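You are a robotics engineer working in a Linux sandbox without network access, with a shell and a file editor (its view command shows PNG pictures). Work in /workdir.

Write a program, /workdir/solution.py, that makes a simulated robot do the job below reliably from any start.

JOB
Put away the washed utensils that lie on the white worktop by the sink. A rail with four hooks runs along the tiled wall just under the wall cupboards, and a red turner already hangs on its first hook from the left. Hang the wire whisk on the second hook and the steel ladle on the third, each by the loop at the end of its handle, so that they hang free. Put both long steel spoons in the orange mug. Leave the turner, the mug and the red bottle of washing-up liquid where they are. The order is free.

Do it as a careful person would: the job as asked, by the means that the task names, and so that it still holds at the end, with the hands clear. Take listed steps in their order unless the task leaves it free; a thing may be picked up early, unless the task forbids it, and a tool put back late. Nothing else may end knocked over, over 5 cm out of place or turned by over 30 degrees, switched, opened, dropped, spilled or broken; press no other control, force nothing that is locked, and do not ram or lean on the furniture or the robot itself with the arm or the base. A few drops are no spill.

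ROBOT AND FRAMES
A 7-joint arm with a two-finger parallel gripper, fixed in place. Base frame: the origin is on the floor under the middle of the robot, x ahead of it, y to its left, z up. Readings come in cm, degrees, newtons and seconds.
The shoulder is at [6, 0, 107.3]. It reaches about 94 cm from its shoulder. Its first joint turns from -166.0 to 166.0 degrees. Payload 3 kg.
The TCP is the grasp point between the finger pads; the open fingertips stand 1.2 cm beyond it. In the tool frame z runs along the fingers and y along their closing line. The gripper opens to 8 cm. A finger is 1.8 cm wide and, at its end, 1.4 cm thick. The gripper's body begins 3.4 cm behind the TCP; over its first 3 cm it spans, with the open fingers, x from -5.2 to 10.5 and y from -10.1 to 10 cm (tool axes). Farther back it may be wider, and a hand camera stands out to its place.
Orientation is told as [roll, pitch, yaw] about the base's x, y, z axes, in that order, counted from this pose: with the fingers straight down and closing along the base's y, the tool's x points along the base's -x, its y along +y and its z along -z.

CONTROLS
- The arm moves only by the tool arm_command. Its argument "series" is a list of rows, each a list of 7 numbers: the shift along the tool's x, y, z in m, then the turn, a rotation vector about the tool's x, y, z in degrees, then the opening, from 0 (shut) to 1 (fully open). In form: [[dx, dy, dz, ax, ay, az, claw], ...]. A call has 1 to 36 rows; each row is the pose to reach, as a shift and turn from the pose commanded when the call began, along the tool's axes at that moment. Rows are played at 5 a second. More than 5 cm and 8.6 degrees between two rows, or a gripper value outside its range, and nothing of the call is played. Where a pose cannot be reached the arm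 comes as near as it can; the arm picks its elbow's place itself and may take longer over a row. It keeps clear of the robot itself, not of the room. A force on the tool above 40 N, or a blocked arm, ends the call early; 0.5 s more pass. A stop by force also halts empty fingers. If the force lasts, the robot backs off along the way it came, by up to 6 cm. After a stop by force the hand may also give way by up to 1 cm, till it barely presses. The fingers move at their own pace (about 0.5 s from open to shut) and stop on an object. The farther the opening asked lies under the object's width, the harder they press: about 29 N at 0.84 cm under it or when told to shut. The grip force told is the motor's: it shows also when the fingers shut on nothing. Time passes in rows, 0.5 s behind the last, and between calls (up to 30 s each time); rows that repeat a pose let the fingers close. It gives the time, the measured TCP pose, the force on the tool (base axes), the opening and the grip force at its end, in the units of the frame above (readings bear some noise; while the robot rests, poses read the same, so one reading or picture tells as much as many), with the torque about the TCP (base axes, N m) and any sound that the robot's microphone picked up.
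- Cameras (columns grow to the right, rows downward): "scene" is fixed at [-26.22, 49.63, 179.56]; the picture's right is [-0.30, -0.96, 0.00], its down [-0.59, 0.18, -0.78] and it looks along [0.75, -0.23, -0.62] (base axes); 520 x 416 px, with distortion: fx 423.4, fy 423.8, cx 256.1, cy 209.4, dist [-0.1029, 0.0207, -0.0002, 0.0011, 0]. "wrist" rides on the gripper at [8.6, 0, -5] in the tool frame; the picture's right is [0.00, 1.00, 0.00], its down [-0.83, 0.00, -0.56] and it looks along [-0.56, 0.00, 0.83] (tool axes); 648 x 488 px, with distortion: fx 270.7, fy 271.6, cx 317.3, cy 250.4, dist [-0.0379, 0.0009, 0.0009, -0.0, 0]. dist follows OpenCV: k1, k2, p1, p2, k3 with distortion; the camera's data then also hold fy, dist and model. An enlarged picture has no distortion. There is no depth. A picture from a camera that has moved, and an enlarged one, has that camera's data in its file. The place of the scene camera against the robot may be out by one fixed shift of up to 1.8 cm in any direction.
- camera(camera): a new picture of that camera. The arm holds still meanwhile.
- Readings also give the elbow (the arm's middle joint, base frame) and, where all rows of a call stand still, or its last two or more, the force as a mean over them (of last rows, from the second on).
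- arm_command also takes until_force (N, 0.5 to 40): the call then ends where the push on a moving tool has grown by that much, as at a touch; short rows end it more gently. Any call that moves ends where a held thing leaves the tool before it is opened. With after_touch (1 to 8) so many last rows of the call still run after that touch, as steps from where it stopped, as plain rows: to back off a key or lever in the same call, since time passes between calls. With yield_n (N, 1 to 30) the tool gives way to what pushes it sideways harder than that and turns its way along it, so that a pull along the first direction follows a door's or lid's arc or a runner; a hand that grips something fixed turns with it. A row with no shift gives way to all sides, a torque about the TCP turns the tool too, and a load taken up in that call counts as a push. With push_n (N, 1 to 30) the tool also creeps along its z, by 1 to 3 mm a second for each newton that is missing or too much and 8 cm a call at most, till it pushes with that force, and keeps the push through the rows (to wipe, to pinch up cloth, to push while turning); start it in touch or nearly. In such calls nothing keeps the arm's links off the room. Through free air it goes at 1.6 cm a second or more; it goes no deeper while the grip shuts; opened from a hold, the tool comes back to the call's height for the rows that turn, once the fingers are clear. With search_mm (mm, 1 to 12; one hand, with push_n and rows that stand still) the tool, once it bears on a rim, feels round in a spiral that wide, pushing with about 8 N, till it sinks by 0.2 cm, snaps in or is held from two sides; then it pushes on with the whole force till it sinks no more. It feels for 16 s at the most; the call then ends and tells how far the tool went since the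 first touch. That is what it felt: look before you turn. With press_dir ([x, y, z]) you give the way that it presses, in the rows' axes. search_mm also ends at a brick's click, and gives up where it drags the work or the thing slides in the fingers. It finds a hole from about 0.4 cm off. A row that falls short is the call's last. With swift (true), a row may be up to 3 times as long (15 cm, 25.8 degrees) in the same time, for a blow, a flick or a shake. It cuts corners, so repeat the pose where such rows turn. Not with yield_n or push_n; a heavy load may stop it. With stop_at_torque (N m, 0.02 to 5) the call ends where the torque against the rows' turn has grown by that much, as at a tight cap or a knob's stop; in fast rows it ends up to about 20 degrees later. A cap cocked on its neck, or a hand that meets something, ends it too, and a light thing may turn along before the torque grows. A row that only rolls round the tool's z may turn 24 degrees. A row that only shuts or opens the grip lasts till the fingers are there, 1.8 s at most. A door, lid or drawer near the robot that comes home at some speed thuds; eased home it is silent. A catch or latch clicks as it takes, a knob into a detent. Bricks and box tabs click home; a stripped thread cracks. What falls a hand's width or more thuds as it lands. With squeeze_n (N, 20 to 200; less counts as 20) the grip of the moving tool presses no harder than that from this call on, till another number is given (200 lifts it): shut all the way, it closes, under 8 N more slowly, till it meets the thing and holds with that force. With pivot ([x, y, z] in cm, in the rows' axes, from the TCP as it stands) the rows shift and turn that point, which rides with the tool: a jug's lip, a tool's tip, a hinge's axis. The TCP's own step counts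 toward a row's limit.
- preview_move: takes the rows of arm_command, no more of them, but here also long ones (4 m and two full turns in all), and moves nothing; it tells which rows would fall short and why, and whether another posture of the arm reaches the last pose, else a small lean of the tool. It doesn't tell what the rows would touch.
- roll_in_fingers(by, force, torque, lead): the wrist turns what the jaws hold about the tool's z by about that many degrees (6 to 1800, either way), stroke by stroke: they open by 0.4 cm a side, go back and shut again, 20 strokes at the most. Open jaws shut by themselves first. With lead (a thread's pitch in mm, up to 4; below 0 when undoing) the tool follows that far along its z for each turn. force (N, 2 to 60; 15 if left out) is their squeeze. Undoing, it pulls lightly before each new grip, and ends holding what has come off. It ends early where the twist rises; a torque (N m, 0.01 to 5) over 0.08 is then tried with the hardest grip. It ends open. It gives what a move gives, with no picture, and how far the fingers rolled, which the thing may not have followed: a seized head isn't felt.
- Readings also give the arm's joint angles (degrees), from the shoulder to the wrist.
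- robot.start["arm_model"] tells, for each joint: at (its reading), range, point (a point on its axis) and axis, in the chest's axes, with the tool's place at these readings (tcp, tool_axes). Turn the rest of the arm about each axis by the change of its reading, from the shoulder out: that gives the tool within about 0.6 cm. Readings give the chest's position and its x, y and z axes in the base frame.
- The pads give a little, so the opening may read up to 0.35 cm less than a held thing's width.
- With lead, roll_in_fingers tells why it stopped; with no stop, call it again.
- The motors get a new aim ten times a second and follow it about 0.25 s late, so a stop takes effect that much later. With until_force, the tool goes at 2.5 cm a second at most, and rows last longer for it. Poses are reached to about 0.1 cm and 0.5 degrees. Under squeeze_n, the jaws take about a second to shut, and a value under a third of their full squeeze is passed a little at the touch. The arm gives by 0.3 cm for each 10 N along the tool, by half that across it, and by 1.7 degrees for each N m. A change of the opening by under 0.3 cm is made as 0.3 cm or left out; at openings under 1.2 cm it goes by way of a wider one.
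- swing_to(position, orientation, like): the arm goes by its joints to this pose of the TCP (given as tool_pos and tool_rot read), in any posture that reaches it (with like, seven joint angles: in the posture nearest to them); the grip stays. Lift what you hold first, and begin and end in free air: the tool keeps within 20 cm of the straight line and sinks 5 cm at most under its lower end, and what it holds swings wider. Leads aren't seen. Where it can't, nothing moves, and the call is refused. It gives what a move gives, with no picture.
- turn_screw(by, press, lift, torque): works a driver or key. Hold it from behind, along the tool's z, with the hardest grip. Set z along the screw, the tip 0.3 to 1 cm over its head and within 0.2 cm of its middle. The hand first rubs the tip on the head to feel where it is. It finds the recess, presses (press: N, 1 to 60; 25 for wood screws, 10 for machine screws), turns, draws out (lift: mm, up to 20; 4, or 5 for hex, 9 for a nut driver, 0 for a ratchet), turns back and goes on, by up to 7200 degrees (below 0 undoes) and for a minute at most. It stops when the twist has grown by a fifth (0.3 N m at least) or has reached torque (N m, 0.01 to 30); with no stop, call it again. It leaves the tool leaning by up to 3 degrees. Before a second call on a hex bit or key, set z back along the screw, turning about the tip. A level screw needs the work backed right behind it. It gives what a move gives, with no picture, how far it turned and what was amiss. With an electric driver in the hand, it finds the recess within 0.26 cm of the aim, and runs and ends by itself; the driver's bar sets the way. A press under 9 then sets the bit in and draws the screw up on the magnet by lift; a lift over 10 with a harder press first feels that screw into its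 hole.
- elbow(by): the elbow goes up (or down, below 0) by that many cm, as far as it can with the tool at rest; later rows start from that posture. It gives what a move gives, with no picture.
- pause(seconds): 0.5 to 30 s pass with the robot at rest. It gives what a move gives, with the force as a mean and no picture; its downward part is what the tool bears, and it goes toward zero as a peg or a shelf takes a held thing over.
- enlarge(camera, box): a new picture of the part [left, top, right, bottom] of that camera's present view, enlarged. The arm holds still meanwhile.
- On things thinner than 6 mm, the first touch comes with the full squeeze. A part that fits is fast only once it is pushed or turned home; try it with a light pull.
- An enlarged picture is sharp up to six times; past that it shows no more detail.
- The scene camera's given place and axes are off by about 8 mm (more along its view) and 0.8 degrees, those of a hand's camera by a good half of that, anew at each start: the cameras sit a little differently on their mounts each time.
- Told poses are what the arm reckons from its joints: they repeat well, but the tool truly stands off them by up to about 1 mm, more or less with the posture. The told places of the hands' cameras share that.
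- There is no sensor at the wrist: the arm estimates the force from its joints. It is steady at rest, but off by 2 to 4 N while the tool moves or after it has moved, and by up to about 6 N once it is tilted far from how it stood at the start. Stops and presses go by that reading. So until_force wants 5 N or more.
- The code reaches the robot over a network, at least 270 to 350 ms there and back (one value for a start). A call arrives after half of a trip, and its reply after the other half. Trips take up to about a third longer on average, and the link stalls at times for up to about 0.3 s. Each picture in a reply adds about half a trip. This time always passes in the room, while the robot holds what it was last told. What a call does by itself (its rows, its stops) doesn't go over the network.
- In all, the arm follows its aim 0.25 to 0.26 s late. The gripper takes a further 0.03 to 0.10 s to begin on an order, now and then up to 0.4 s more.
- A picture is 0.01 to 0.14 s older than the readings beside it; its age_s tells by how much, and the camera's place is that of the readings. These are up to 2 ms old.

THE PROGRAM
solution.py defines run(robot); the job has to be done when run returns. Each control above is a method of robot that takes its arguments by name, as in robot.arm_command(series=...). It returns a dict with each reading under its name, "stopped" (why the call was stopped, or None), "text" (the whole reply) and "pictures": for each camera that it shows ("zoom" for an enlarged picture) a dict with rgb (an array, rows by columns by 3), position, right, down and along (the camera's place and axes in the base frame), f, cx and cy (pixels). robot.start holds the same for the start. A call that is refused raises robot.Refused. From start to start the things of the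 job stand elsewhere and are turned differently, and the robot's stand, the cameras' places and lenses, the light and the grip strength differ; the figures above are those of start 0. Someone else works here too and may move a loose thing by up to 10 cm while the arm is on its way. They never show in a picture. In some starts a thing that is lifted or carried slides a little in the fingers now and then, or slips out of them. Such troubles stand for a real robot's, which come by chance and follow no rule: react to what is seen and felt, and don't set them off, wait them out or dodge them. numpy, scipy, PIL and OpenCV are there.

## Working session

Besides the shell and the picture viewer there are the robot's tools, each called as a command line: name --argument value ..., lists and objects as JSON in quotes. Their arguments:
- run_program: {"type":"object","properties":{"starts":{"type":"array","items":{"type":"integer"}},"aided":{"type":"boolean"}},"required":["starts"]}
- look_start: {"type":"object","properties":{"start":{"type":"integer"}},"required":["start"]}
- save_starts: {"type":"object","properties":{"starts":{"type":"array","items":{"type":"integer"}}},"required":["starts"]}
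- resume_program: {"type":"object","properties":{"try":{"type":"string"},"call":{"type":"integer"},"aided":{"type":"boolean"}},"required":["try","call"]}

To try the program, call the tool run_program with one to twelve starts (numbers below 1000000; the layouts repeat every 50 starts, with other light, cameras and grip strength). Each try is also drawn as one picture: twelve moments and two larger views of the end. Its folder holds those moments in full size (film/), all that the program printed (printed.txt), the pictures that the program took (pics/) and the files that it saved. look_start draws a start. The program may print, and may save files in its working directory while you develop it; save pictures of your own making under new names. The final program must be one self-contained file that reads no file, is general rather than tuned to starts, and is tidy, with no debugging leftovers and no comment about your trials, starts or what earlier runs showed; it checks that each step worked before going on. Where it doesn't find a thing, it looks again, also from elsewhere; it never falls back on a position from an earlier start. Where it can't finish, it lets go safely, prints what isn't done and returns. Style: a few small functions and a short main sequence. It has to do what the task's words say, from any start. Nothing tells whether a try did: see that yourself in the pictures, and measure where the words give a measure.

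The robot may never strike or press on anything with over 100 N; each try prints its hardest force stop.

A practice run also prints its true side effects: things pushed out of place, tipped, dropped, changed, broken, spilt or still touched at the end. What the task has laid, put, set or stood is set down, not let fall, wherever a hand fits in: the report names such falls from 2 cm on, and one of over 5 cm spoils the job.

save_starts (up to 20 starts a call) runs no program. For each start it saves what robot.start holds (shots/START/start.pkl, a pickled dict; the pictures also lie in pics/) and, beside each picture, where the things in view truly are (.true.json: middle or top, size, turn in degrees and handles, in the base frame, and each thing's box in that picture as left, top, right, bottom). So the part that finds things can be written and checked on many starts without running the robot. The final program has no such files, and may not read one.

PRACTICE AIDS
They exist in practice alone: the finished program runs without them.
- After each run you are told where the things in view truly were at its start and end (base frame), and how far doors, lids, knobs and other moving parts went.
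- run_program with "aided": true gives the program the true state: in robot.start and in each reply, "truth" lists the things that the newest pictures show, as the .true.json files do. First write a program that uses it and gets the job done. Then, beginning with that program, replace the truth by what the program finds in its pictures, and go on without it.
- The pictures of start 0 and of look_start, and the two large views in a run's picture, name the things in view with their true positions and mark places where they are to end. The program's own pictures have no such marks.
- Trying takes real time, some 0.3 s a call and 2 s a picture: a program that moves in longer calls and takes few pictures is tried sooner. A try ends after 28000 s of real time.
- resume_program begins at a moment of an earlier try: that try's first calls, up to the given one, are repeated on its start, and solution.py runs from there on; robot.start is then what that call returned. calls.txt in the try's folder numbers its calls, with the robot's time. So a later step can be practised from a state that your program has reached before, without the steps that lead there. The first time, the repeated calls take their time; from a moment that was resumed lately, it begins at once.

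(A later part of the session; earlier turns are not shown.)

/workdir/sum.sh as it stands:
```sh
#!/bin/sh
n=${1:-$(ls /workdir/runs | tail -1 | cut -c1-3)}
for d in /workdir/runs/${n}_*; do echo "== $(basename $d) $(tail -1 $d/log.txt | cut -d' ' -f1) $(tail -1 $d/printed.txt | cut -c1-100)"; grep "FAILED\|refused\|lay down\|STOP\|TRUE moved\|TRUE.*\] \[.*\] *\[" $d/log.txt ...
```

run_program --starts '[55,64,73,76,72,68]' --aided true

```text
start 55: the program ran to its end; ended at 1508 s after 804 calls; force stops 1, the hardest at 40 N; side effects: ladle was dropped, not set down; picture: runs/031_start55/film.png
truly, at the start (base frame, cm): long spoon middle [41.7, 14.9, 91.2], turned -135.0 degrees; mug middle [62.5, -16.5, 95.6], turned -25.0 degrees; whisk middle [27.6, 45.3, 93.7], turned 42.0 degrees; second utensil rail hook top [39.9, 75.3, 142.5], turned -45.0 degrees; ladle middle [31.1, 32.5, 95.4], turned -135.0 degrees; third utensil rail hook top [47.0, 68.2, 142.5], turned -45.0 degrees; long spoon middle [49.8, 31.1, 91.2], turned 123.0 degrees
truly, at the end (base frame, cm): long spoon middle [41.8, 15.0, 91.2], turned -141.0 degrees; mug middle [62.5, -16.5, 95.6], turned -25.0 degrees; whisk middle [38.7, 75.0, 128.3], turned -40.0 degrees; second utensil rail hook top [39.9, 75.3, 142.5], turned -45.0 degrees; ladle middle [16.6, 63.7, 77.5], turned 55.0 degrees; third utensil rail hook top [47.0, 68.2, 142.5], turned -45.0 degrees; long spoon middle [63.8, -14.8, 99.7], turned 111.0 degrees; purifier temperature dial middle [66.4, -3.6, 122.5], turned to -0.0 degrees (shut 0.0, open 120.0); hot water unlock key middle [72.6, -8.7, 119.0], slid to -0.0 (shut 0.0, open 0.2); food waste dryer stop key middle [63.9, 16.5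, 98.0], slid to -0.0 (shut 0.0, open 0.2); food waste dryer start key middle [60.3, 20.1, 98.0], slid to -0.0 (shut 0.0, open 0.2); waste dryer lid middle [69.8, 26.0, 113.8], turned to -0.0 degrees (shut 0.0, open 95.0)
truly, parts that move: waste dryer lid turns from 0 (shut) to 95 (open) degrees: -0 at the start, -0 to -0 on the way, -0 at the end; food waste dryer start key slides from 0 (shut) to 2 (open) mm: -0 at the start, -0 to -0 on the way, -0 at the end; purifier temperature dial turns from 0 (shut) to 120 (open) degrees: -0 at the start, -0 to -0 on the way, -0 at the end; food waste dryer stop key slides from 0 (shut) to 2 (open) mm: -0 at the start, -0 to -0 on the way, -0 at the end; hot water unlock key slides from 0 (shut) to 2 (open) mm: -0 at the start, -0 to -0 on the way, -0 at the end; purifier half cup key slides from 0 (shut) to 2 (open) mm: -0 at the start, -0 to -0 on the way, -0 at the end; purifier full cup key slides from 0 (shut) to 2 (open) mm: -0 at the start, -0 to -0 on the way, -0 at the end; tap spout turns from 0 (shut) to 60 (open) degrees: 0 at the start, 0 to 0 on the way, 0 at the end
Trouble: the arm stopped: stopped in row 4: the held thing left the tool; the commanded pose is now the measured one
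Trouble: the arm stopped: the held thing left the tool; the commanded pose is now the measured one
Trouble: the ladle is not between the fingers
Trouble: the first spoon is not between the fingers
Trouble: the arm stopped: stopped in row 1: the held thing left the tool; the commanded pose is now the measured one
Trouble: the ladle is not between the fingers
Trouble: the ladle is not between the fingers
Trouble: the arm stopped: stopped in row 1: the force on the tool passed its limit at 40 N (the readings are from after the stop); the commanded pose is now the measured one
Trouble: the ladle is not between the fingers
Trouble: the ladle is not between the fingers
Trouble: the ladle is not between the fingers
Not put away: ladle, second spoon

start 64: the program ran to its end; ended at 564 s after 316 calls; force stops 1, the hardest at 40 N; side effects: none; picture: runs/031_start64/film.png
truly, at the start (base frame, cm): long spoon middle [46.1, 21.5, 91.2], turned -135.0 degrees; mug middle [54.8, -5.7, 95.6], turned -161.0 degrees; whisk middle [24.4, 52.7, 93.7], turned -137.0 degrees; ladle middle [24.0, 39.6, 95.4], turned -135.0 degrees; long spoon middle [30.8, 13.0, 91.2], turned -116.0 degrees
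truly, at the end (base frame, cm): long spoon middle [59.8, -6.6, 100.0], turned 67.0 degrees; mug middle [54.8, -5.7, 95.6], turned -161.0 degrees; whisk middle [31.7, 82.1, 128.3], turned -39.0 degrees; ladle middle [41.5, 74.3, 127.5], turned 119.0 degrees; long spoon middle [58.6, -7.5, 99.8], turned 65.0 degrees; purifier full cup key middle [65.5, -1.7, 122.0], slid to -0.0 (shut 0.0, open 0.2); hot water unlock key middle [65.5, -1.7, 119.0], slid to -0.0 (shut 0.0, open 0.2); purifier half cup key middle [65.5, -1.7, 125.0], slid to -0.0 (shut 0.0, open 0.2); water jug middle [77.9, -18.5, 87.5], turned 135.0 degrees
truly, parts that move: waste dryer lid turns from 0 (shut) to 95 (open) degrees: -0 at the start, -0 to -0 on the way, -0 at the end; food waste dryer start key slides from 0 (shut) to 2 (open) mm: -0 at the start, -0 to -0 on the way, -0 at the end; food waste dryer stop key slides from 0 (shut) to 2 (open) mm: -0 at the start, -0 to -0 on the way, -0 at the end; purifier temperature dial turns from 0 (shut) to 120 (open) degrees: -0 at the start, -0 to -0 on the way, -0 at the end; purifier half cup key slides from 0 (shut) to 2 (open) mm: -0 at the start, -0 to -0 on the way, -0 at the end; purifier full cup key slides from 0 (shut) to 2 (open) mm: -0 at the start, -0 to -0 on the way, -0 at the end; hot water unlock key slides from 0 (shut) to 2 (open) mm: -0 at the start, -0 to -0 on the way, -0 at the end; tap spout turns from 0 (shut) to 60 (open) degrees: 0 at the start, 0 to 0 on the way, 0 at the end
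Trouble: the arm stopped: the arm was blocked (arm near the robot's body); the commanded pose is now the measured one
All is put away.

start 73: the program ran to its end; ended at 519 s after 279 calls; force stops 0; side effects: none; picture: runs/031_start73/film.png
truly, at the start (base frame, cm): long spoon middle [50.8, 22.2, 91.2], turned -33.0 degrees; mug middle [46.8, -3.6, 95.6], turned -37.0 degrees; whisk middle [30.4, 33.2, 93.7], turned -135.0 degrees; ladle middle [38.2, 25.5, 95.4], turned -135.0 degrees; long spoon middle [62.4, 8.7, 91.2], turned 25.0 degrees
truly, at the end (base frame, cm): long spoon middle [41.7, -3.7, 100.6], turned -69.0 degrees; mug middle [46.8, -3.6, 95.6], turned -37.0 degrees; whisk middle [45.7, 67.8, 128.3], turned -46.0 degrees; ladle middle [55.6, 60.1, 127.5], turned 119.0 degrees; long spoon middle [42.2, -3.3, 100.6], turned -70.0 degrees; purifier temperature dial middle [73.5, -10.7, 122.5], turned to -0.0 degrees (shut 0.0, open 120.0); purifier full cup key middle [79.7, -15.8, 122.0], slid to -0.0 (shut 0.0, open 0.2); hot water unlock key middle [79.7, -15.8, 119.0], slid to -0.0 (shut 0.0, open 0.2); purifier half cup key middle [79.7, -15.8, 125.0], slid to -0.0 (shut 0.0, open 0.2); food waste dryer start key middle [67.4, 13.0, 98.0], slid to -0.0 (shut 0.0, open 0.2); food waste dryer stop key middle [71.0, 9.4, 98.0], slid to -0.0 (shut 0.0, open 0.2); waste dryer lid middle [76.9, 18.9, 113.8], turned to -0.0 degrees (shut 0.0, open 95.0)
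truly, parts that move: purifier temperature dial turns from 0 (shut) to 120 (open) degrees: -0 at the start, -0 to -0 on the way, -0 at the end; waste dryer lid turns from 0 (shut) to 95 (open) degrees: -0 at the start, -0 to -0 on the way, -0 at the end; food waste dryer start key slides from 0 (shut) to 2 (open) mm: -0 at the start, -0 to -0 on the way, -0 at the end; purifier half cup key slides from 0 (shut) to 2 (open) mm: -0 at the start, -0 to -0 on the way, -0 at the end; purifier full cup key slides from 0 (shut) to 2 (open) mm: -0 at the start, -0 to -0 on the way, -0 at the end; food waste dryer stop key slides from 0 (shut) to 2 (open) mm: -0 at the start, -0 to -0 on the way, -0 at the end; hot water unlock key slides from 0 (shut) to 2 (open) mm: -0 at the start, -0 to -0 on the way, -0 at the end; tap spout turns from 0 (shut) to 60 (open) degrees: 0 at the start, 0 to 0 on the way, 0 at the end
All is put away.

start 76: the program ran to its end; ended at 885 s after 484 calls; force stops 0; side effects: none; picture: runs/031_start76/film.png
truly, at the start (base frame, cm): long spoon middle [43.9, 45.0, 91.2], turned -90.0 degrees; mug middle [65.3, 53.1, 95.6], turned -35.0 degrees; whisk middle [10.6, 52.6, 93.7], turned -94.0 degrees; ladle middle [21.8, 52.0, 95.4], turned -89.0 degrees; long spoon middle [40.5, 36.3, 91.2], turned 93.0 degrees
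truly, at the end (base frame, cm): long spoon middle [60.3, 55.9, 100.2], turned -114.0 degrees; mug middle [65.1, 53.3, 95.6], turned -34.0 degrees; whisk middle [-0.6, 85.4, 128.3], turned 7.0 degrees; ladle middle [11.8, 87.1, 127.5], turned 157.0 degrees; long spoon middle [60.4, 54.5, 99.8], turned -112.0 degrees; purifier temperature dial middle [74.5, 49.4, 122.5], turned to -0.0 degrees (shut 0.0, open 120.0); waste dryer lid middle [56.0, 72.8, 113.8], turned to -0.0 degrees (shut 0.0, open 95.0); purifier full cup key middle [82.5, 50.1, 122.0], slid to -0.0 (shut 0.0, open 0.2); hot water unlock key middle [82.5, 50.1, 119.0], slid to -0.0 (shut 0.0, open 0.2); purifier half cup key middle [82.5, 50.1, 125.0], slid to -0.0 (shut 0.0, open 0.2); food waste dryer stop key middle [58.5, 61.8, 98.0], slid to -0.0 (shut 0.0, open 0.2); food waste dryer start key middle [53.5, 61.8, 98.0], slid to -0.0 (shut 0.0, open 0.2); food waste dryer middle [56.0, 73.0, 101.0], turned 0.0 degrees; washing-up liquid middle [38.0, 83.0, 102.2], turned 0.0 degrees
truly, parts that move: waste dryer lid turns from 0 (shut) to 95 (open) degrees: -0 at the start, -0 to -0 on the way, -0 at the end; food waste dryer start key slides from 0 (shut) to 2 (open) mm: -0 at the start, -0 to -0 on the way, -0 at the end; purifier temperature dial turns from 0 (shut) to 120 (open) degrees: -0 at the start, -0 to -0 on the way, -0 at the end; purifier half cup key slides from 0 (shut) to 2 (open) mm: -0 at the start, -0 to -0 on the way, -0 at the end; purifier full cup key slides from 0 (shut) to 2 (open) mm: -0 at the start, -0 to -0 on the way, -0 at the end; hot water unlock key slides from 0 (shut) to 2 (open) mm: -0 at the start, -0 to -0 on the way, -0 at the end; food waste dryer stop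 key slides from 0 (shut) to 2 (open) mm: -0 at the start, -0 to -0 on the way, -0 at the end; tap spout turns from 0 (shut) to 60 (open) degrees: 0 at the start, 0 to 0 on the way, 0 at the end
Trouble: the whisk is no longer where it was seen
Trouble: the second spoon would not go into the mug
All is put away.

start 72: the program ran to its end; ended at 889 s after 503 calls; force stops 2, the hardest at 40 N; side effects: none; picture: runs/031_start72/film.png
truly, at the start (base frame, cm): long spoon middle [41.6, 14.8, 91.2], turned -134.0 degrees; mug middle [61.7, -10.1, 95.6], turned -39.0 degrees; whisk middle [30.5, 48.8, 93.7], turned 45.0 degrees; second utensil rail hook top [39.9, 75.3, 142.5], turned -45.0 degrees; ladle middle [31.1, 32.5, 95.4], turned -135.0 degrees; long spoon middle [39.2, 20.2, 91.2], turned -135.0 degrees
truly, at the end (base frame, cm): long spoon middle [62.6, -10.4, 100.0], turned 58.0 degrees; mug middle [61.7, -10.1, 95.6], turned -39.0 degrees; whisk middle [38.7, 75.0, 128.3], turned -39.0 degrees; ladle middle [48.5, 67.2, 127.5], turned 119.0 degrees; long spoon middle [63.2, -10.8, 100.1], turned 58.0 degrees; purifier temperature dial middle [66.4, -3.6, 122.5], turned to -0.0 degrees (shut 0.0, open 120.0); purifier full cup key middle [72.6, -8.7, 122.0], slid to -0.0 (shut 0.0, open 0.2); hot water unlock key middle [72.6, -8.7, 119.0], slid to -0.0 (shut 0.0, open 0.2); purifier half cup key middle [72.6, -8.7, 125.0], slid to -0.0 (shut 0.0, open 0.2); food waste dryer stop key middle [63.9, 16.5, 98.0], slid to -0.0 (shut 0.0, open 0.2); food waste dryer start key middle [60.3, 20.1, 98.0], slid to -0.0 (shut 0.0, open 0.2); waste dryer lid middle [69.8, 26.0, 113.8], turned to -0.0 degrees (shut 0.0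, open 95.0); food waste dryer middle [70.0, 26.2, 101.0], turned -45.0 degrees
truly, parts that move: waste dryer lid turns from 0 (shut) to 95 (open) degrees: -0 at the start, -0 to -0 on the way, -0 at the end; food waste dryer start key slides from 0 (shut) to 2 (open) mm: -0 at the start, -0 to -0 on the way, -0 at the end; purifier temperature dial turns from 0 (shut) to 120 (open) degrees: -0 at the start, -0 to -0 on the way, -0 at the end; food waste dryer stop key slides from 0 (shut) to 2 (open) mm: -0 at the start, -0 to -0 on the way, -0 at the end; purifier half cup key slides from 0 (shut) to 2 (open) mm: -0 at the start, -0 to -0 on the way, -0 at the end; purifier full cup key slides from 0 (shut) to 2 (open) mm: -0 at the start, -0 to -0 on the way, -0 at the end; hot water unlock key slides from 0 (shut) to 2 (open) mm: -0 at the start, -0 to -0 on the way, -0 at the end; tap spout turns from 0 (shut) to 60 (open) degrees: 0 at the start, 0 to 0 on the way, 0 at the end
Trouble: the ladle is no longer where it was seen
Trouble: the arm stopped: stopped in row 3: the held thing left the tool; the commanded pose is now the measured one
Trouble: the arm stopped: stopped in row 3: the held thing left the tool; the commanded pose is now the measured one
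All is put away.

start 68: the program ran to its end; ended at 854 s after 484 calls; force stops 1, the hardest at 40 N; side effects: none; picture: runs/031_start68/film.png
truly, at the start (base frame, cm): long spoon middle [60.6, 50.5, 91.2], turned -168.0 degrees; mug middle [82.3, 41.4, 95.6], turned -28.0 degrees; whisk middle [15.1, 64.3, 93.7], turned 83.0 degrees; ladle middle [29.0, 55.0, 95.4], turned -90.0 degrees; long spoon middle [39.1, 50.7, 91.2], turned 2.0 degrees
truly, at the end (base frame, cm): long spoon middle [82.7, 39.8, 100.0], turned 79.0 degrees; mug middle [82.3, 41.4, 95.6], turned -28.0 degrees; whisk middle [4.3, 90.5, 128.3], turned 7.0 degrees; ladle middle [13.2, 91.9, 127.5], turned 13.0 degrees; long spoon middle [83.8, 41.0, 100.0], turned 80.0 degrees; purifier temperature dial middle [79.5, 54.4, 122.5], turned to -0.0 degrees (shut 0.0, open 120.0); purifier full cup key middle [87.5, 55.1, 122.0], slid to -0.0 (shut 0.0, open 0.2); purifier half cup key middle [87.5, 55.1, 125.0], slid to -0.0 (shut 0.0, open 0.2); hot water unlock key middle [87.5, 55.1, 119.0], slid to -0.0 (shut 0.0, open 0.2); food waste dryer stop key middle [63.5, 66.8, 98.0], slid to -0.0 (shut 0.0, open 0.2); food waste dryer start key middle [58.5, 66.8, 98.0], slid to -0.0 (shut 0.0, open 0.2); waste dryer lid middle [61.0, 77.8, 113.8], turned to -0.0 degrees (shut 0.0, open 95.0)
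truly, parts that move: waste dryer lid turns from 0 (shut) to 95 (open) degrees: -0 at the start, -0 to -0 on the way, -0 at the end; purifier temperature dial turns from 0 (shut) to 120 (open) degrees: -0 at the start, -0 to -0 on the way, -0 at the end; food waste dryer start key slides from 0 (shut) to 2 (open) mm: -0 at the start, -0 to -0 on the way, -0 at the end; food waste dryer stop key slides from 0 (shut) to 2 (open) mm: -0 at the start, -0 to -0 on the way, -0 at the end; purifier half cup key slides from 0 (shut) to 2 (open) mm: -0 at the start, -0 to -0 on the way, -0 at the end; purifier full cup key slides from 0 (shut) to 2 (open) mm: -0 at the start, -0 to -0 on the way, -0 at the end; hot water unlock key slides from 0 (shut) to 2 (open) mm: -0 at the start, -0 to -0 on the way, -0 at the end; tap spout turns from 0 (shut) to 60 (open) degrees: 0 at the start, 0 to 0 on the way, 0 at the end
Trouble: the whisk is no longer where it was seen
Trouble: the ladle has shifted in the fingers
All is put away.
```

```bash
cd /workdir; ./sum.sh; cut -c1-190 runs/031_start55/log.txt | grep -v "spot mug\|hangs"
```

```text
== 031_start55 [1508/2127] Not put away: ladle, second spoon
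[255/403] STOP pick stopped in row 4: the held thing left the tool; the commanded pose is now the measured one [0.1, -0.7, -0.5] [  84.5  -27.3  -32.9  155.3  -22.    44.8 -155.4]
[255/403] FAILED the arm stopped: stopped in row 4: the held thing left the tool; the commanded pose is now the measured one
[402/623] STOP thread_ladle the held thing left the tool; the commanded pose is now the measured one [1.4, -1.3, 0.8] [ 36.9  -5.5  12.5 120.6  60.7  69.3 -28.3]
[402/623] FAILED the arm stopped: the held thing left the tool; the commanded pose is now the measured one
[550/823] FAILED the ladle is not between the fingers
[662/987] FAILED the first spoon is not between the fingers
[663/988] STOP free_hand stopped in row 1: the held thing left the tool; the commanded pose is now the measured one [0.7, -2.1, 0.8] [  45.8    4.7    0.7  114.5    1.3   66.  -166.8]
[663/988] FAILED the arm stopped: stopped in row 1: the held thing left the tool; the commanded pose is now the measured one
[892/1315] FAILED the ladle is not between the fingers
[1013/1475] FAILED the ladle is not between the fingers
[1016/1480] STOP free_hand stopped in row 1: the force on the tool passed its limit at 40 N (the readings are from af [-0.1, -0.9, 0.8] [ 63.7 -17.3 -34.9 159.5 -25.6  36.6 -80.3]
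[1016/1480] FAILED the arm stopped: stopped in row 1: the force on the tool passed its limit at 40 N (the readings are from after the stop); the commanded pose is now the measured one
[1151/1649] FAILED the ladle is not between the fingers
[1298/1852] FAILED the ladle is not between the fingers
[1432/2026] FAILED the ladle is not between the fingers
== 031_start64 [563/897] All is put away.
[8/16] STOP survey the arm was blocked (arm near the robot's body); the commanded pose is now the measured on [-1.2, 1.0, 0.0] [ 95.3 -14.2   3.4  66.4  -0.3 127.5  98.8]
[8/16] FAILED the arm stopped: the arm was blocked (arm near the robot's body); the commanded pose is now the measured one
[247/386] STOP close_on stopped in row 6: the force on the tool passed its limit at 40 N (the readings are from af [1.0, -0.9, 0.3] [  57.5  -10.2   10.   156.9   -0.7   28.2 -156.5]
== 031_start68 [854/1232] All is put away.
[174/233] FAILED the whisk is no longer where it was seen
[425/617] FAILED the ladle has shifted in the fingers
[427/620] lay down ladle [-22.  -26.   92.6   0.   -5.3   0. ]
[552/790] STOP close_on stopped in row 6: the force on the tool passed its limit at 40 N (the readings are from af [-2.2, -0.4, 0.7] [   2.7   31.7   63.6  122.2  -38.3   44.2 -180.3]
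== 031_start72 [888/1374] All is put away.
[244/393] FAILED the ladle is no longer where it was seen
[375/592] STOP close_on stopped in row 6: the force on the tool passed its limit at 40 N (the readings are from af [0.2, -0.3, 0.6] [  61.8  -10.2   -4.2  157.2   -3.9   27.8 -165.7]
[380/600] STOP pick stopped in row 3: the held thing left the tool; the commanded pose is now the measured one [0.0, -0.8, 0.4] [  61.7  -19.2   -3.8  154.4   -3.8   39.5 -165.8]
[380/600] FAILED the arm stopped: stopped in row 3: the held thing left the tool; the commanded pose is now the measured one
[510/801] STOP pick stopped in row 3: the held thing left the tool; the commanded pose is now the measured one [0.4, -0.9, -0.2] [  47.2  -20.7   10.3  154.3    4.    40.7 -172. ]
[510/801] FAILED the arm stopped: stopped in row 3: the held thing left the tool; the commanded pose is now the measured one
[767/1177] STOP close_on stopped in row 6: the force on the tool passed its limit at 40 N (the readings are from af [-0.3, 0.4, 1.4] [  31.4   -9.9   25.9  155.8    7.6   28.2 -177. ]
== 031_start73 [518/857] All is put away.
== 031_start76 [885/1379] All is put away.
[144/208] FAILED the whisk is no longer where it was seen
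[612/961] FAILED the second spoon would not go into the mug
[613/963] lay down second spoon [-22.  -26.   91.3   0.    1.2   0. ]
[0/4] kitchen 0.66 [39.84 75.07  0.    0.    0.   44.92]
[26/65] spot ladle 0.67 [-22.43 -24.19] 0.67
[26/72] spot first spoon 1.07 [-13.98 -40.54] -12.35
[26/79] spot second spoon 0.86 [-41.55 -33.58] 90.59
[26/86] spot whisk 0.45 [-43.9 -12.3] 178.20
[96/158] hook whisk 0.65 [ -0.17   0.44 142.29] [5, 6]
[110/174] close whisk 0.60 [ 0.09  0.58  0.01 -0.03  0.    0.42] 7
[120/187] close whisk 0.79 [-0.33 -0.84 -0.02  0.04 -0.   -0.49] 9
[120/190] loop 0.57 [-43.53 -12.23  92.29] 16.43 [8, 10]
[128/200] close whisk 0.66 [  0.38   0.01  -0.3  -16.44   0.1    0.22] 11
[130/204] close whisk 0.68 [ -0.02   0.27  -0.08 -16.48   0.1    0.71] 12
[135/209] down [ 0.09 -0.05 -0.18  0.08 -0.1  -0.06] [1.8, -3.0, 1.9] stopped in row 6: the force on the tool changed by as much as was asked; the commanded pose now lies on the row's line, 
[137/212] grip 1.94 36.90
[138/215]    TRUE in hand pick [-4.39 -0.09 -2.05  2.57 -0.02  2.05] 
[141/220] held whisk 1.15 [ 0.    0.31  0.   -0.   -0.    0.03] 1.94 13
[141/220] bar -0.20 0.66
[141/222] plan 28 [array([-91., -40.,   5.]), array([-60., -78., -11.])] [  96.26   10.93  -18.33   96.05 -109.97   77.99 -144.1 ]
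[156/253] held whisk 0.65 [-0.   -0.18 -0.    0.    0.   -0.71] 1.91 14
[156/253] bar 0.22 0.56
[163/266] hook again 0.46 [ 0.21 -0.31  0.09] [15, 16, 17]
[163/268] held whisk 0.58 [-0.    0.09  0.    0.   -0.    0.19] 1.91 18
[163/268] bar -0.02 0.48
[169/276] lowered 0 [-1.36  0.03  0.97] [0.9, -2.2, -3.5] None
[171/279] tug [-1.5   0.06  0.94] [2.2, -1.4, -1.9] stopped in row 5: the force on the tool changed by as much as was asked; the commanded pose now lies on the row's line, as far along as th
[175/287]    TRUE in hand hang [-4.71 -0.03 -1.58  2.59 -0.07  2.02] [-0.32  0.06  0.47  0.02 -0.04 -0.03]
[175/287] swung [1.8, 1.9, 3.0] None
[180/294]    TRUE in hand hang [-2.75 -4.56 -3.94  3.25 -1.99  0.99] [ 1.96 -4.53 -2.36  0.66 -1.92 -1.03]
[228/370] hook ladle 0.64 [  0.1   -9.54 142.34] [20, 21]
[243/388] close ladle 0.72 [-0.27  0.44  0.03  0.05  0.    0.56] 22
[245/391] close ladle 0.92 [ 0.63 -0.07 -0.06 -0.11 -0.   -1.2 ] 23
[250/396] down [-0.03 -0.04 -0.17 -0.01  0.    0.09] [-0.7, -3.2, 2.6] None
[252/398] grip 1.22 37.40
[253/401]    TRUE in hand pick [ 1.57 -0.22 -2.94  7.21 -0.05 -0.19] 
[255/403] STOP pick stopped in row 4: the held thing left the tool; the commanded pose is now the measured one [0.1, -0.7, -0.5] [  84.5  -27.3  -32.9  155.3  -22.    44.8 -155.4]
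[255/403]    TRUE in hand pick [ 2.22 -0.03  4.66  7.45  0.07  7.87] [0.64 0.19 7.6  0.25 0.12 8.06]
[255/403] FAILED the arm stopped: stopped in row 4: the held thing left the tool; the commanded pose is now the measured one
[291/467] spot ladle 0.74 [-21.07 -24.44] -0.60
[291/472] spot first spoon 0.95 [-14.03 -40.5 ] -11.82
[291/478] spot second spoon 0.85 [-41.44 -33.71] 91.15
[353/554] hook ladle 0.67 [ -0.01 -10.56 142.47] [30, 31]
[374/581] close ladle 0.75 [-1.12 -0.63  0.1   0.02  0.    0.21] 32
[376/585] close ladle 0.84 [ 0.13  0.25 -0.01 -0.03 -0.   -0.29] 33
[381/589] down [-0.03 -0.02 -0.19  0.02 -0.1  -0.17] [-2.0, -4.3, 5.1] None
[383/592] grip 1.12 37.10
[384/595]    TRUE in hand pick [ 3.87 -0.23 -2.69  9.2  -0.08  0.41] 
[386/600] held ladle 1.29 [-0.   -0.17 -0.06  0.   -0.07 -0.16] 1.12 34
[386/600] plan 8 [array([ 79., -66.,  44.]), array([ 75., -72.,  45.])] [ 41.05  14.65   6.14  95.49 101.21  81.96  88.18]
[391/606]    TRUE in hand thread_ladle [ 3.71 -0.18 -2.77  9.23 -0.06  0.1 ] [-0.16  0.05 -0.08  0.03  0.02 -0.3 ]
[402/623] STOP thread_ladle the held thing left the tool; the commanded pose is now the measured one [1.4, -1.3, 0.8] [ 36.9  -5.5  12.5 120.6  60.7  69.3 -28.3]
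[402/623]    TRUE in hand thread_ladle [  6.36 -17.85  36.46  12.33 -17.82  38.12] [  2.65 -17.67  39.23   3.11 -17.76  38.02]
[402/623] FAILED the arm stopped: the held thing left the tool; the commanded pose is now the measured one
[403/625]    TRUE in hand free_hand [  5.9  -19.85  38.12  11.91 -19.6   39.72] [-0.46 -2.    1.67 -0.42 -1.78  1.6 ]
[465/710] spot ladle 0.41 [-41.56 -51.89] -90.89
[465/714] spot first spoon 1.10 [-13.94 -40.51] -12.55
[465/718] spot second spoon 0.00 [-58.98 -34.94] -87.84
[526/795] hook ladle 0.63 [  0.11  -9.67 142.52] [42, 43]
[541/812] close ladle 0.92 [ 3.62  0.27 -0.34 -0.03 -0.   -0.28] 44
[544/816] close ladle 0.92 [ 0.33  0.08 -0.03  0.02 -0.    0.26] 45
[548/821] down [-0.02 -0.03 -0.16  0.1   0.1   0.04] [1.4, -2.5, 0.7] stopped in row 6: the force on the tool changed by as much as was asked; the commanded pose now lies on the row's line, 
[550/823] grip 0.74 37.20
[550/823] FAILED the ladle is not between the fingers
[588/883] spot ladle 0.40 [-42.24 -53.66] -94.90
[588/887] spot first spoon 0.89 [-14.08 -40.51] -12.01
[588/892] spot second spoon 0.69 [-40.84 -33.79] 88.60
[588/892] slide first spoon [-2.08 11.82  0.  ] [-14.     0.     0.98 180.     0.     0.  ] 9
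[627/937] close first spoon 0.94 [-0.38 -0.53 -0.01  0.01 -0.   -0.55] 52
[645/963] slid [1.9, -3.2, 7.0] None
[650/971] close first spoon 0.76 [-0.37  0.17 -0.01 -0.01 -0.    0.36] 53
[652/975] close first spoon 0.82 [-0.32  0.05 -0.01 -0.01  0.    0.32] 54
[657/979] down [-0.04 -0.04 -0.16  0.03  0.1   0.27] [1.0, -3.2, 6.8] None
[658/982] grip 0.73 37.00
[660/984]    TRUE in hand pick [-4.31 -0.03  1.48] 
[662/987]    TRUE in hand pick [-3.17  0.02 12.13] [ 1.14  0.05 10.65]
[662/987] FAILED the first spoon is not between the fingers
[663/988] STOP free_hand stopped in row 1: the held thing left the tool; the commanded pose is now the measured one [0.7, -2.1, 0.8] [  45.8    4.7    0.7  114.5    1.3   66.  -166.8]
[663/988]    TRUE in hand free_hand [-2.84 -0.02 14.3 ] [ 0.33 -0.04  2.17]
[663/988] FAILED the arm stopped: stopped in row 1: the held thing left the tool; the commanded pose is now the measured one
[705/1053] spot ladle 0.45 [-41.4  -52.62] -91.94
[705/1058] spot first spoon 0.97 [-15.74 -29.01] -12.41
[705/1063] spot second spoon 0.00 [-56.04 -13.3 ] -46.20
[744/1108] close first spoon 0.81 [-0.85 -0.45 -0.02  0.01 -0.   -0.27] 61
[746/1111] close first spoon 0.81 [-0.26  0.1  -0.01  0.   -0.   -0.02] 62
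[751/1115] down [ 0.04 -0.01 -0.16  0.01 -0.1   0.06] [-0.5, -3.2, 4.7] None
[752/1118] grip 0.73 36.90
[754/1120]    TRUE in hand pick [-4.44  0.01  1.51] 
[756/1125] held first spoon 0.76 [ 0.85 -0.19 -0.11  0.   -0.95 -0.19] 0.73 63
[756/1125] mug plan (330, 24, 0) 3 [-70.06 -35.94  32.7  140.67  55.9   60.3  100.72]
[792/1186] held first spoon 1.02 [ 0.3   0.09  0.1   0.    2.11 -0.24] 0.73 64
[792/1188] close mug 0.89 [-0.07 -0.44  0.    0.   -0.   -2.44] 65
[803/1202] lowered 0.09 [1.1, -0.9, 2.1] None 0.73
[805/1205]    TRUE in hand stand_in_mug [-5.19 -0.06  2.85] [-0.76 -0.06  1.33]
[814/1217] stands 1.19 -30.45 [ 0.1  -0.09  0.22  0.    3.65 -0.24] 66
[868/1288] hook ladle 0.74 [  0.05 -10.67 142.55] [67, 68]
[883/1305] close ladle 0.95 [ 3.24 -0.31 -0.3  -0.05 -0.   -0.5 ] 69
[885/1308] close ladle 0.92 [ 0.14 -0.06 -0.01 -0.02  0.   -0.21] 70
[890/1313] down [ 0.05  0.01 -0.16  0.02 -0.   -0.18] [-0.8, -1.5, 3.4] None
[892/1315] grip 0.74 36.70
[892/1315] FAILED the ladle is not between the fingers
[933/1374] spot ladle 0.45 [-41.61 -52.36] -91.91
[933/1378] spot second spoon 0.00 [-55.54 -25.8 ] 45.31
[933/1382] spot first spoon 0.00 [-55.23 -25.48] 45.32
[959/1407] stands 1.10 -31.19 [-0.01 -0.06  0.12  0.    1.97  0.54] 76
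[990/1445] hook ladle 0.57 [ -0.35 -10.51 142.61] [77, 78]
[1005/1464] close ladle 0.95 [ 3.47 -0.46 -0.32 -0.12 -0.   -1.34] 79
[1007/1468] close ladle 0.90 [ 0.23 -0.08 -0.02 -0.02  0.   -0.23] 80
[1012/1473] down [ 0.01  0.01 -0.16 -0.11 -0.    0.12] [-1.0, -3.3, 4.2] None
[1013/1475] grip 0.74 37.60
[1013/1475] FAILED the ladle is not between the fingers
[1016/1480] STOP free_hand stopped in row 1: the force on the tool passed its limit at 40 N (the readings are from af [-0.1, -0.9, 0.8] [ 63.7 -17.3 -34.9 159.5 -25.6  36.6 -80.3]
[1016/1480] FAILED the arm stopped: stopped in row 1: the force on the tool passed its limit at 40 N (the readings are from after the stop); the commanded pose is now the measured one
[1058/1542] spot ladle 0.43 [-41.25 -55.26] -91.52
[1058/1546] spot second spoon 0.12 [-64.9  -36.15] -134.56
[1058/1551] spot first spoon 0.11 [-64.63 -35.79] -135.00
[1086/1576] stands 1.13 -31.23 [-0.2   0.06  0.15  0.    1.94  0.52] 86
[1125/1620] hook ladle 0.67 [ -0.06 -10.74 142.54] [87, 88]
[1142/1639] close ladle 0.80 [ 0.66 -1.07 -0.06 -0.28 -0.   -2.97] 89
[1144/1643] close ladle 0.88 [ 0.2  -0.07 -0.02  0.01  0.    0.11] 90
[1149/1647] down [ 0.01 -0.01 -0.18  0.    0.2  -0.03] [2.7, -2.1, 5.3] None
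[1151/1649] grip 0.74 37.10
[1151/1649] FAILED the ladle is not between the fingers
[1196/1717] spot ladle 0.43 [-41.46 -53.84] -93.43
[1196/1722] spot second spoon 0.15 [-64.21 -38.67] -135.86
[1196/1728] spot first spoon 0.12 [-64.34 -38.51] -134.54
[1233/1771] stands 1.06 -31.47 [-0.21  0.18  0.31  0.    1.5   1.68] 97
[1274/1824] hook ladle 0.67 [  0.08 -10.74 142.57] [98, 99]
[1289/1841] close ladle 0.91 [ 2.07 -0.75 -0.19 -0.17 -0.   -1.82] 100
[1291/1845] close ladle 0.90 [ 0.18 -0.05 -0.02 -0.01 -0.   -0.14] 101
[1296/1849] down [-0.06 -0.03 -0.18  0.1   0.    0.04] [-1.0, -0.7, 6.4] None
[1298/1852] grip 0.74 37.10
[1298/1852] FAILED the ladle is not between the fingers
[1344/1920] spot ladle 0.44 [-42.4  -55.44] -95.76
[1344/1924] spot second spoon 0.00 [-58.55  -9.57] 86.62
[1344/1929] spot first spoon 0.00 [-58.96 -11.49] 88.24
[1371/1956] stands 1.12 -30.66 [-0.1   0.06  0.23  0.    5.15  0.73] 107
[1409/2000] hook ladle 0.70 [ -0.12 -10.47 142.64] [108, 109]
[1423/2016] close ladle 0.87 [ 0.45 -0.37 -0.04 -0.06  0.   -0.67] 110
[1426/2020] close ladle 0.90 [ 0.16 -0.1  -0.01 -0.01  0.   -0.09] 111
[1430/2024] down [ 0.05 -0.04 -0.16 -0.07 -0.1  -0.3 ] [-0.2, -2.2, 0.5] stopped in row 6: the force on the tool changed by as much as was asked; the commanded pose now lies on the row's lin
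[1432/2026] grip 0.74 36.80
[1432/2026] FAILED the ladle is not between the fingers
[1472/2084] spot ladle 0.47 [-42.32 -52.41] -97.02
[1472/2089] spot second spoon 0.00 [-54.64 -14.62] -46.34
[1472/2094] spot first spoon 0.00 [-54.37 -14.79] -45.89
[1508/2127] stands 1.11 -30.88 [-0.13  0.03  0.41  0.    3.08  0.58] 118
```

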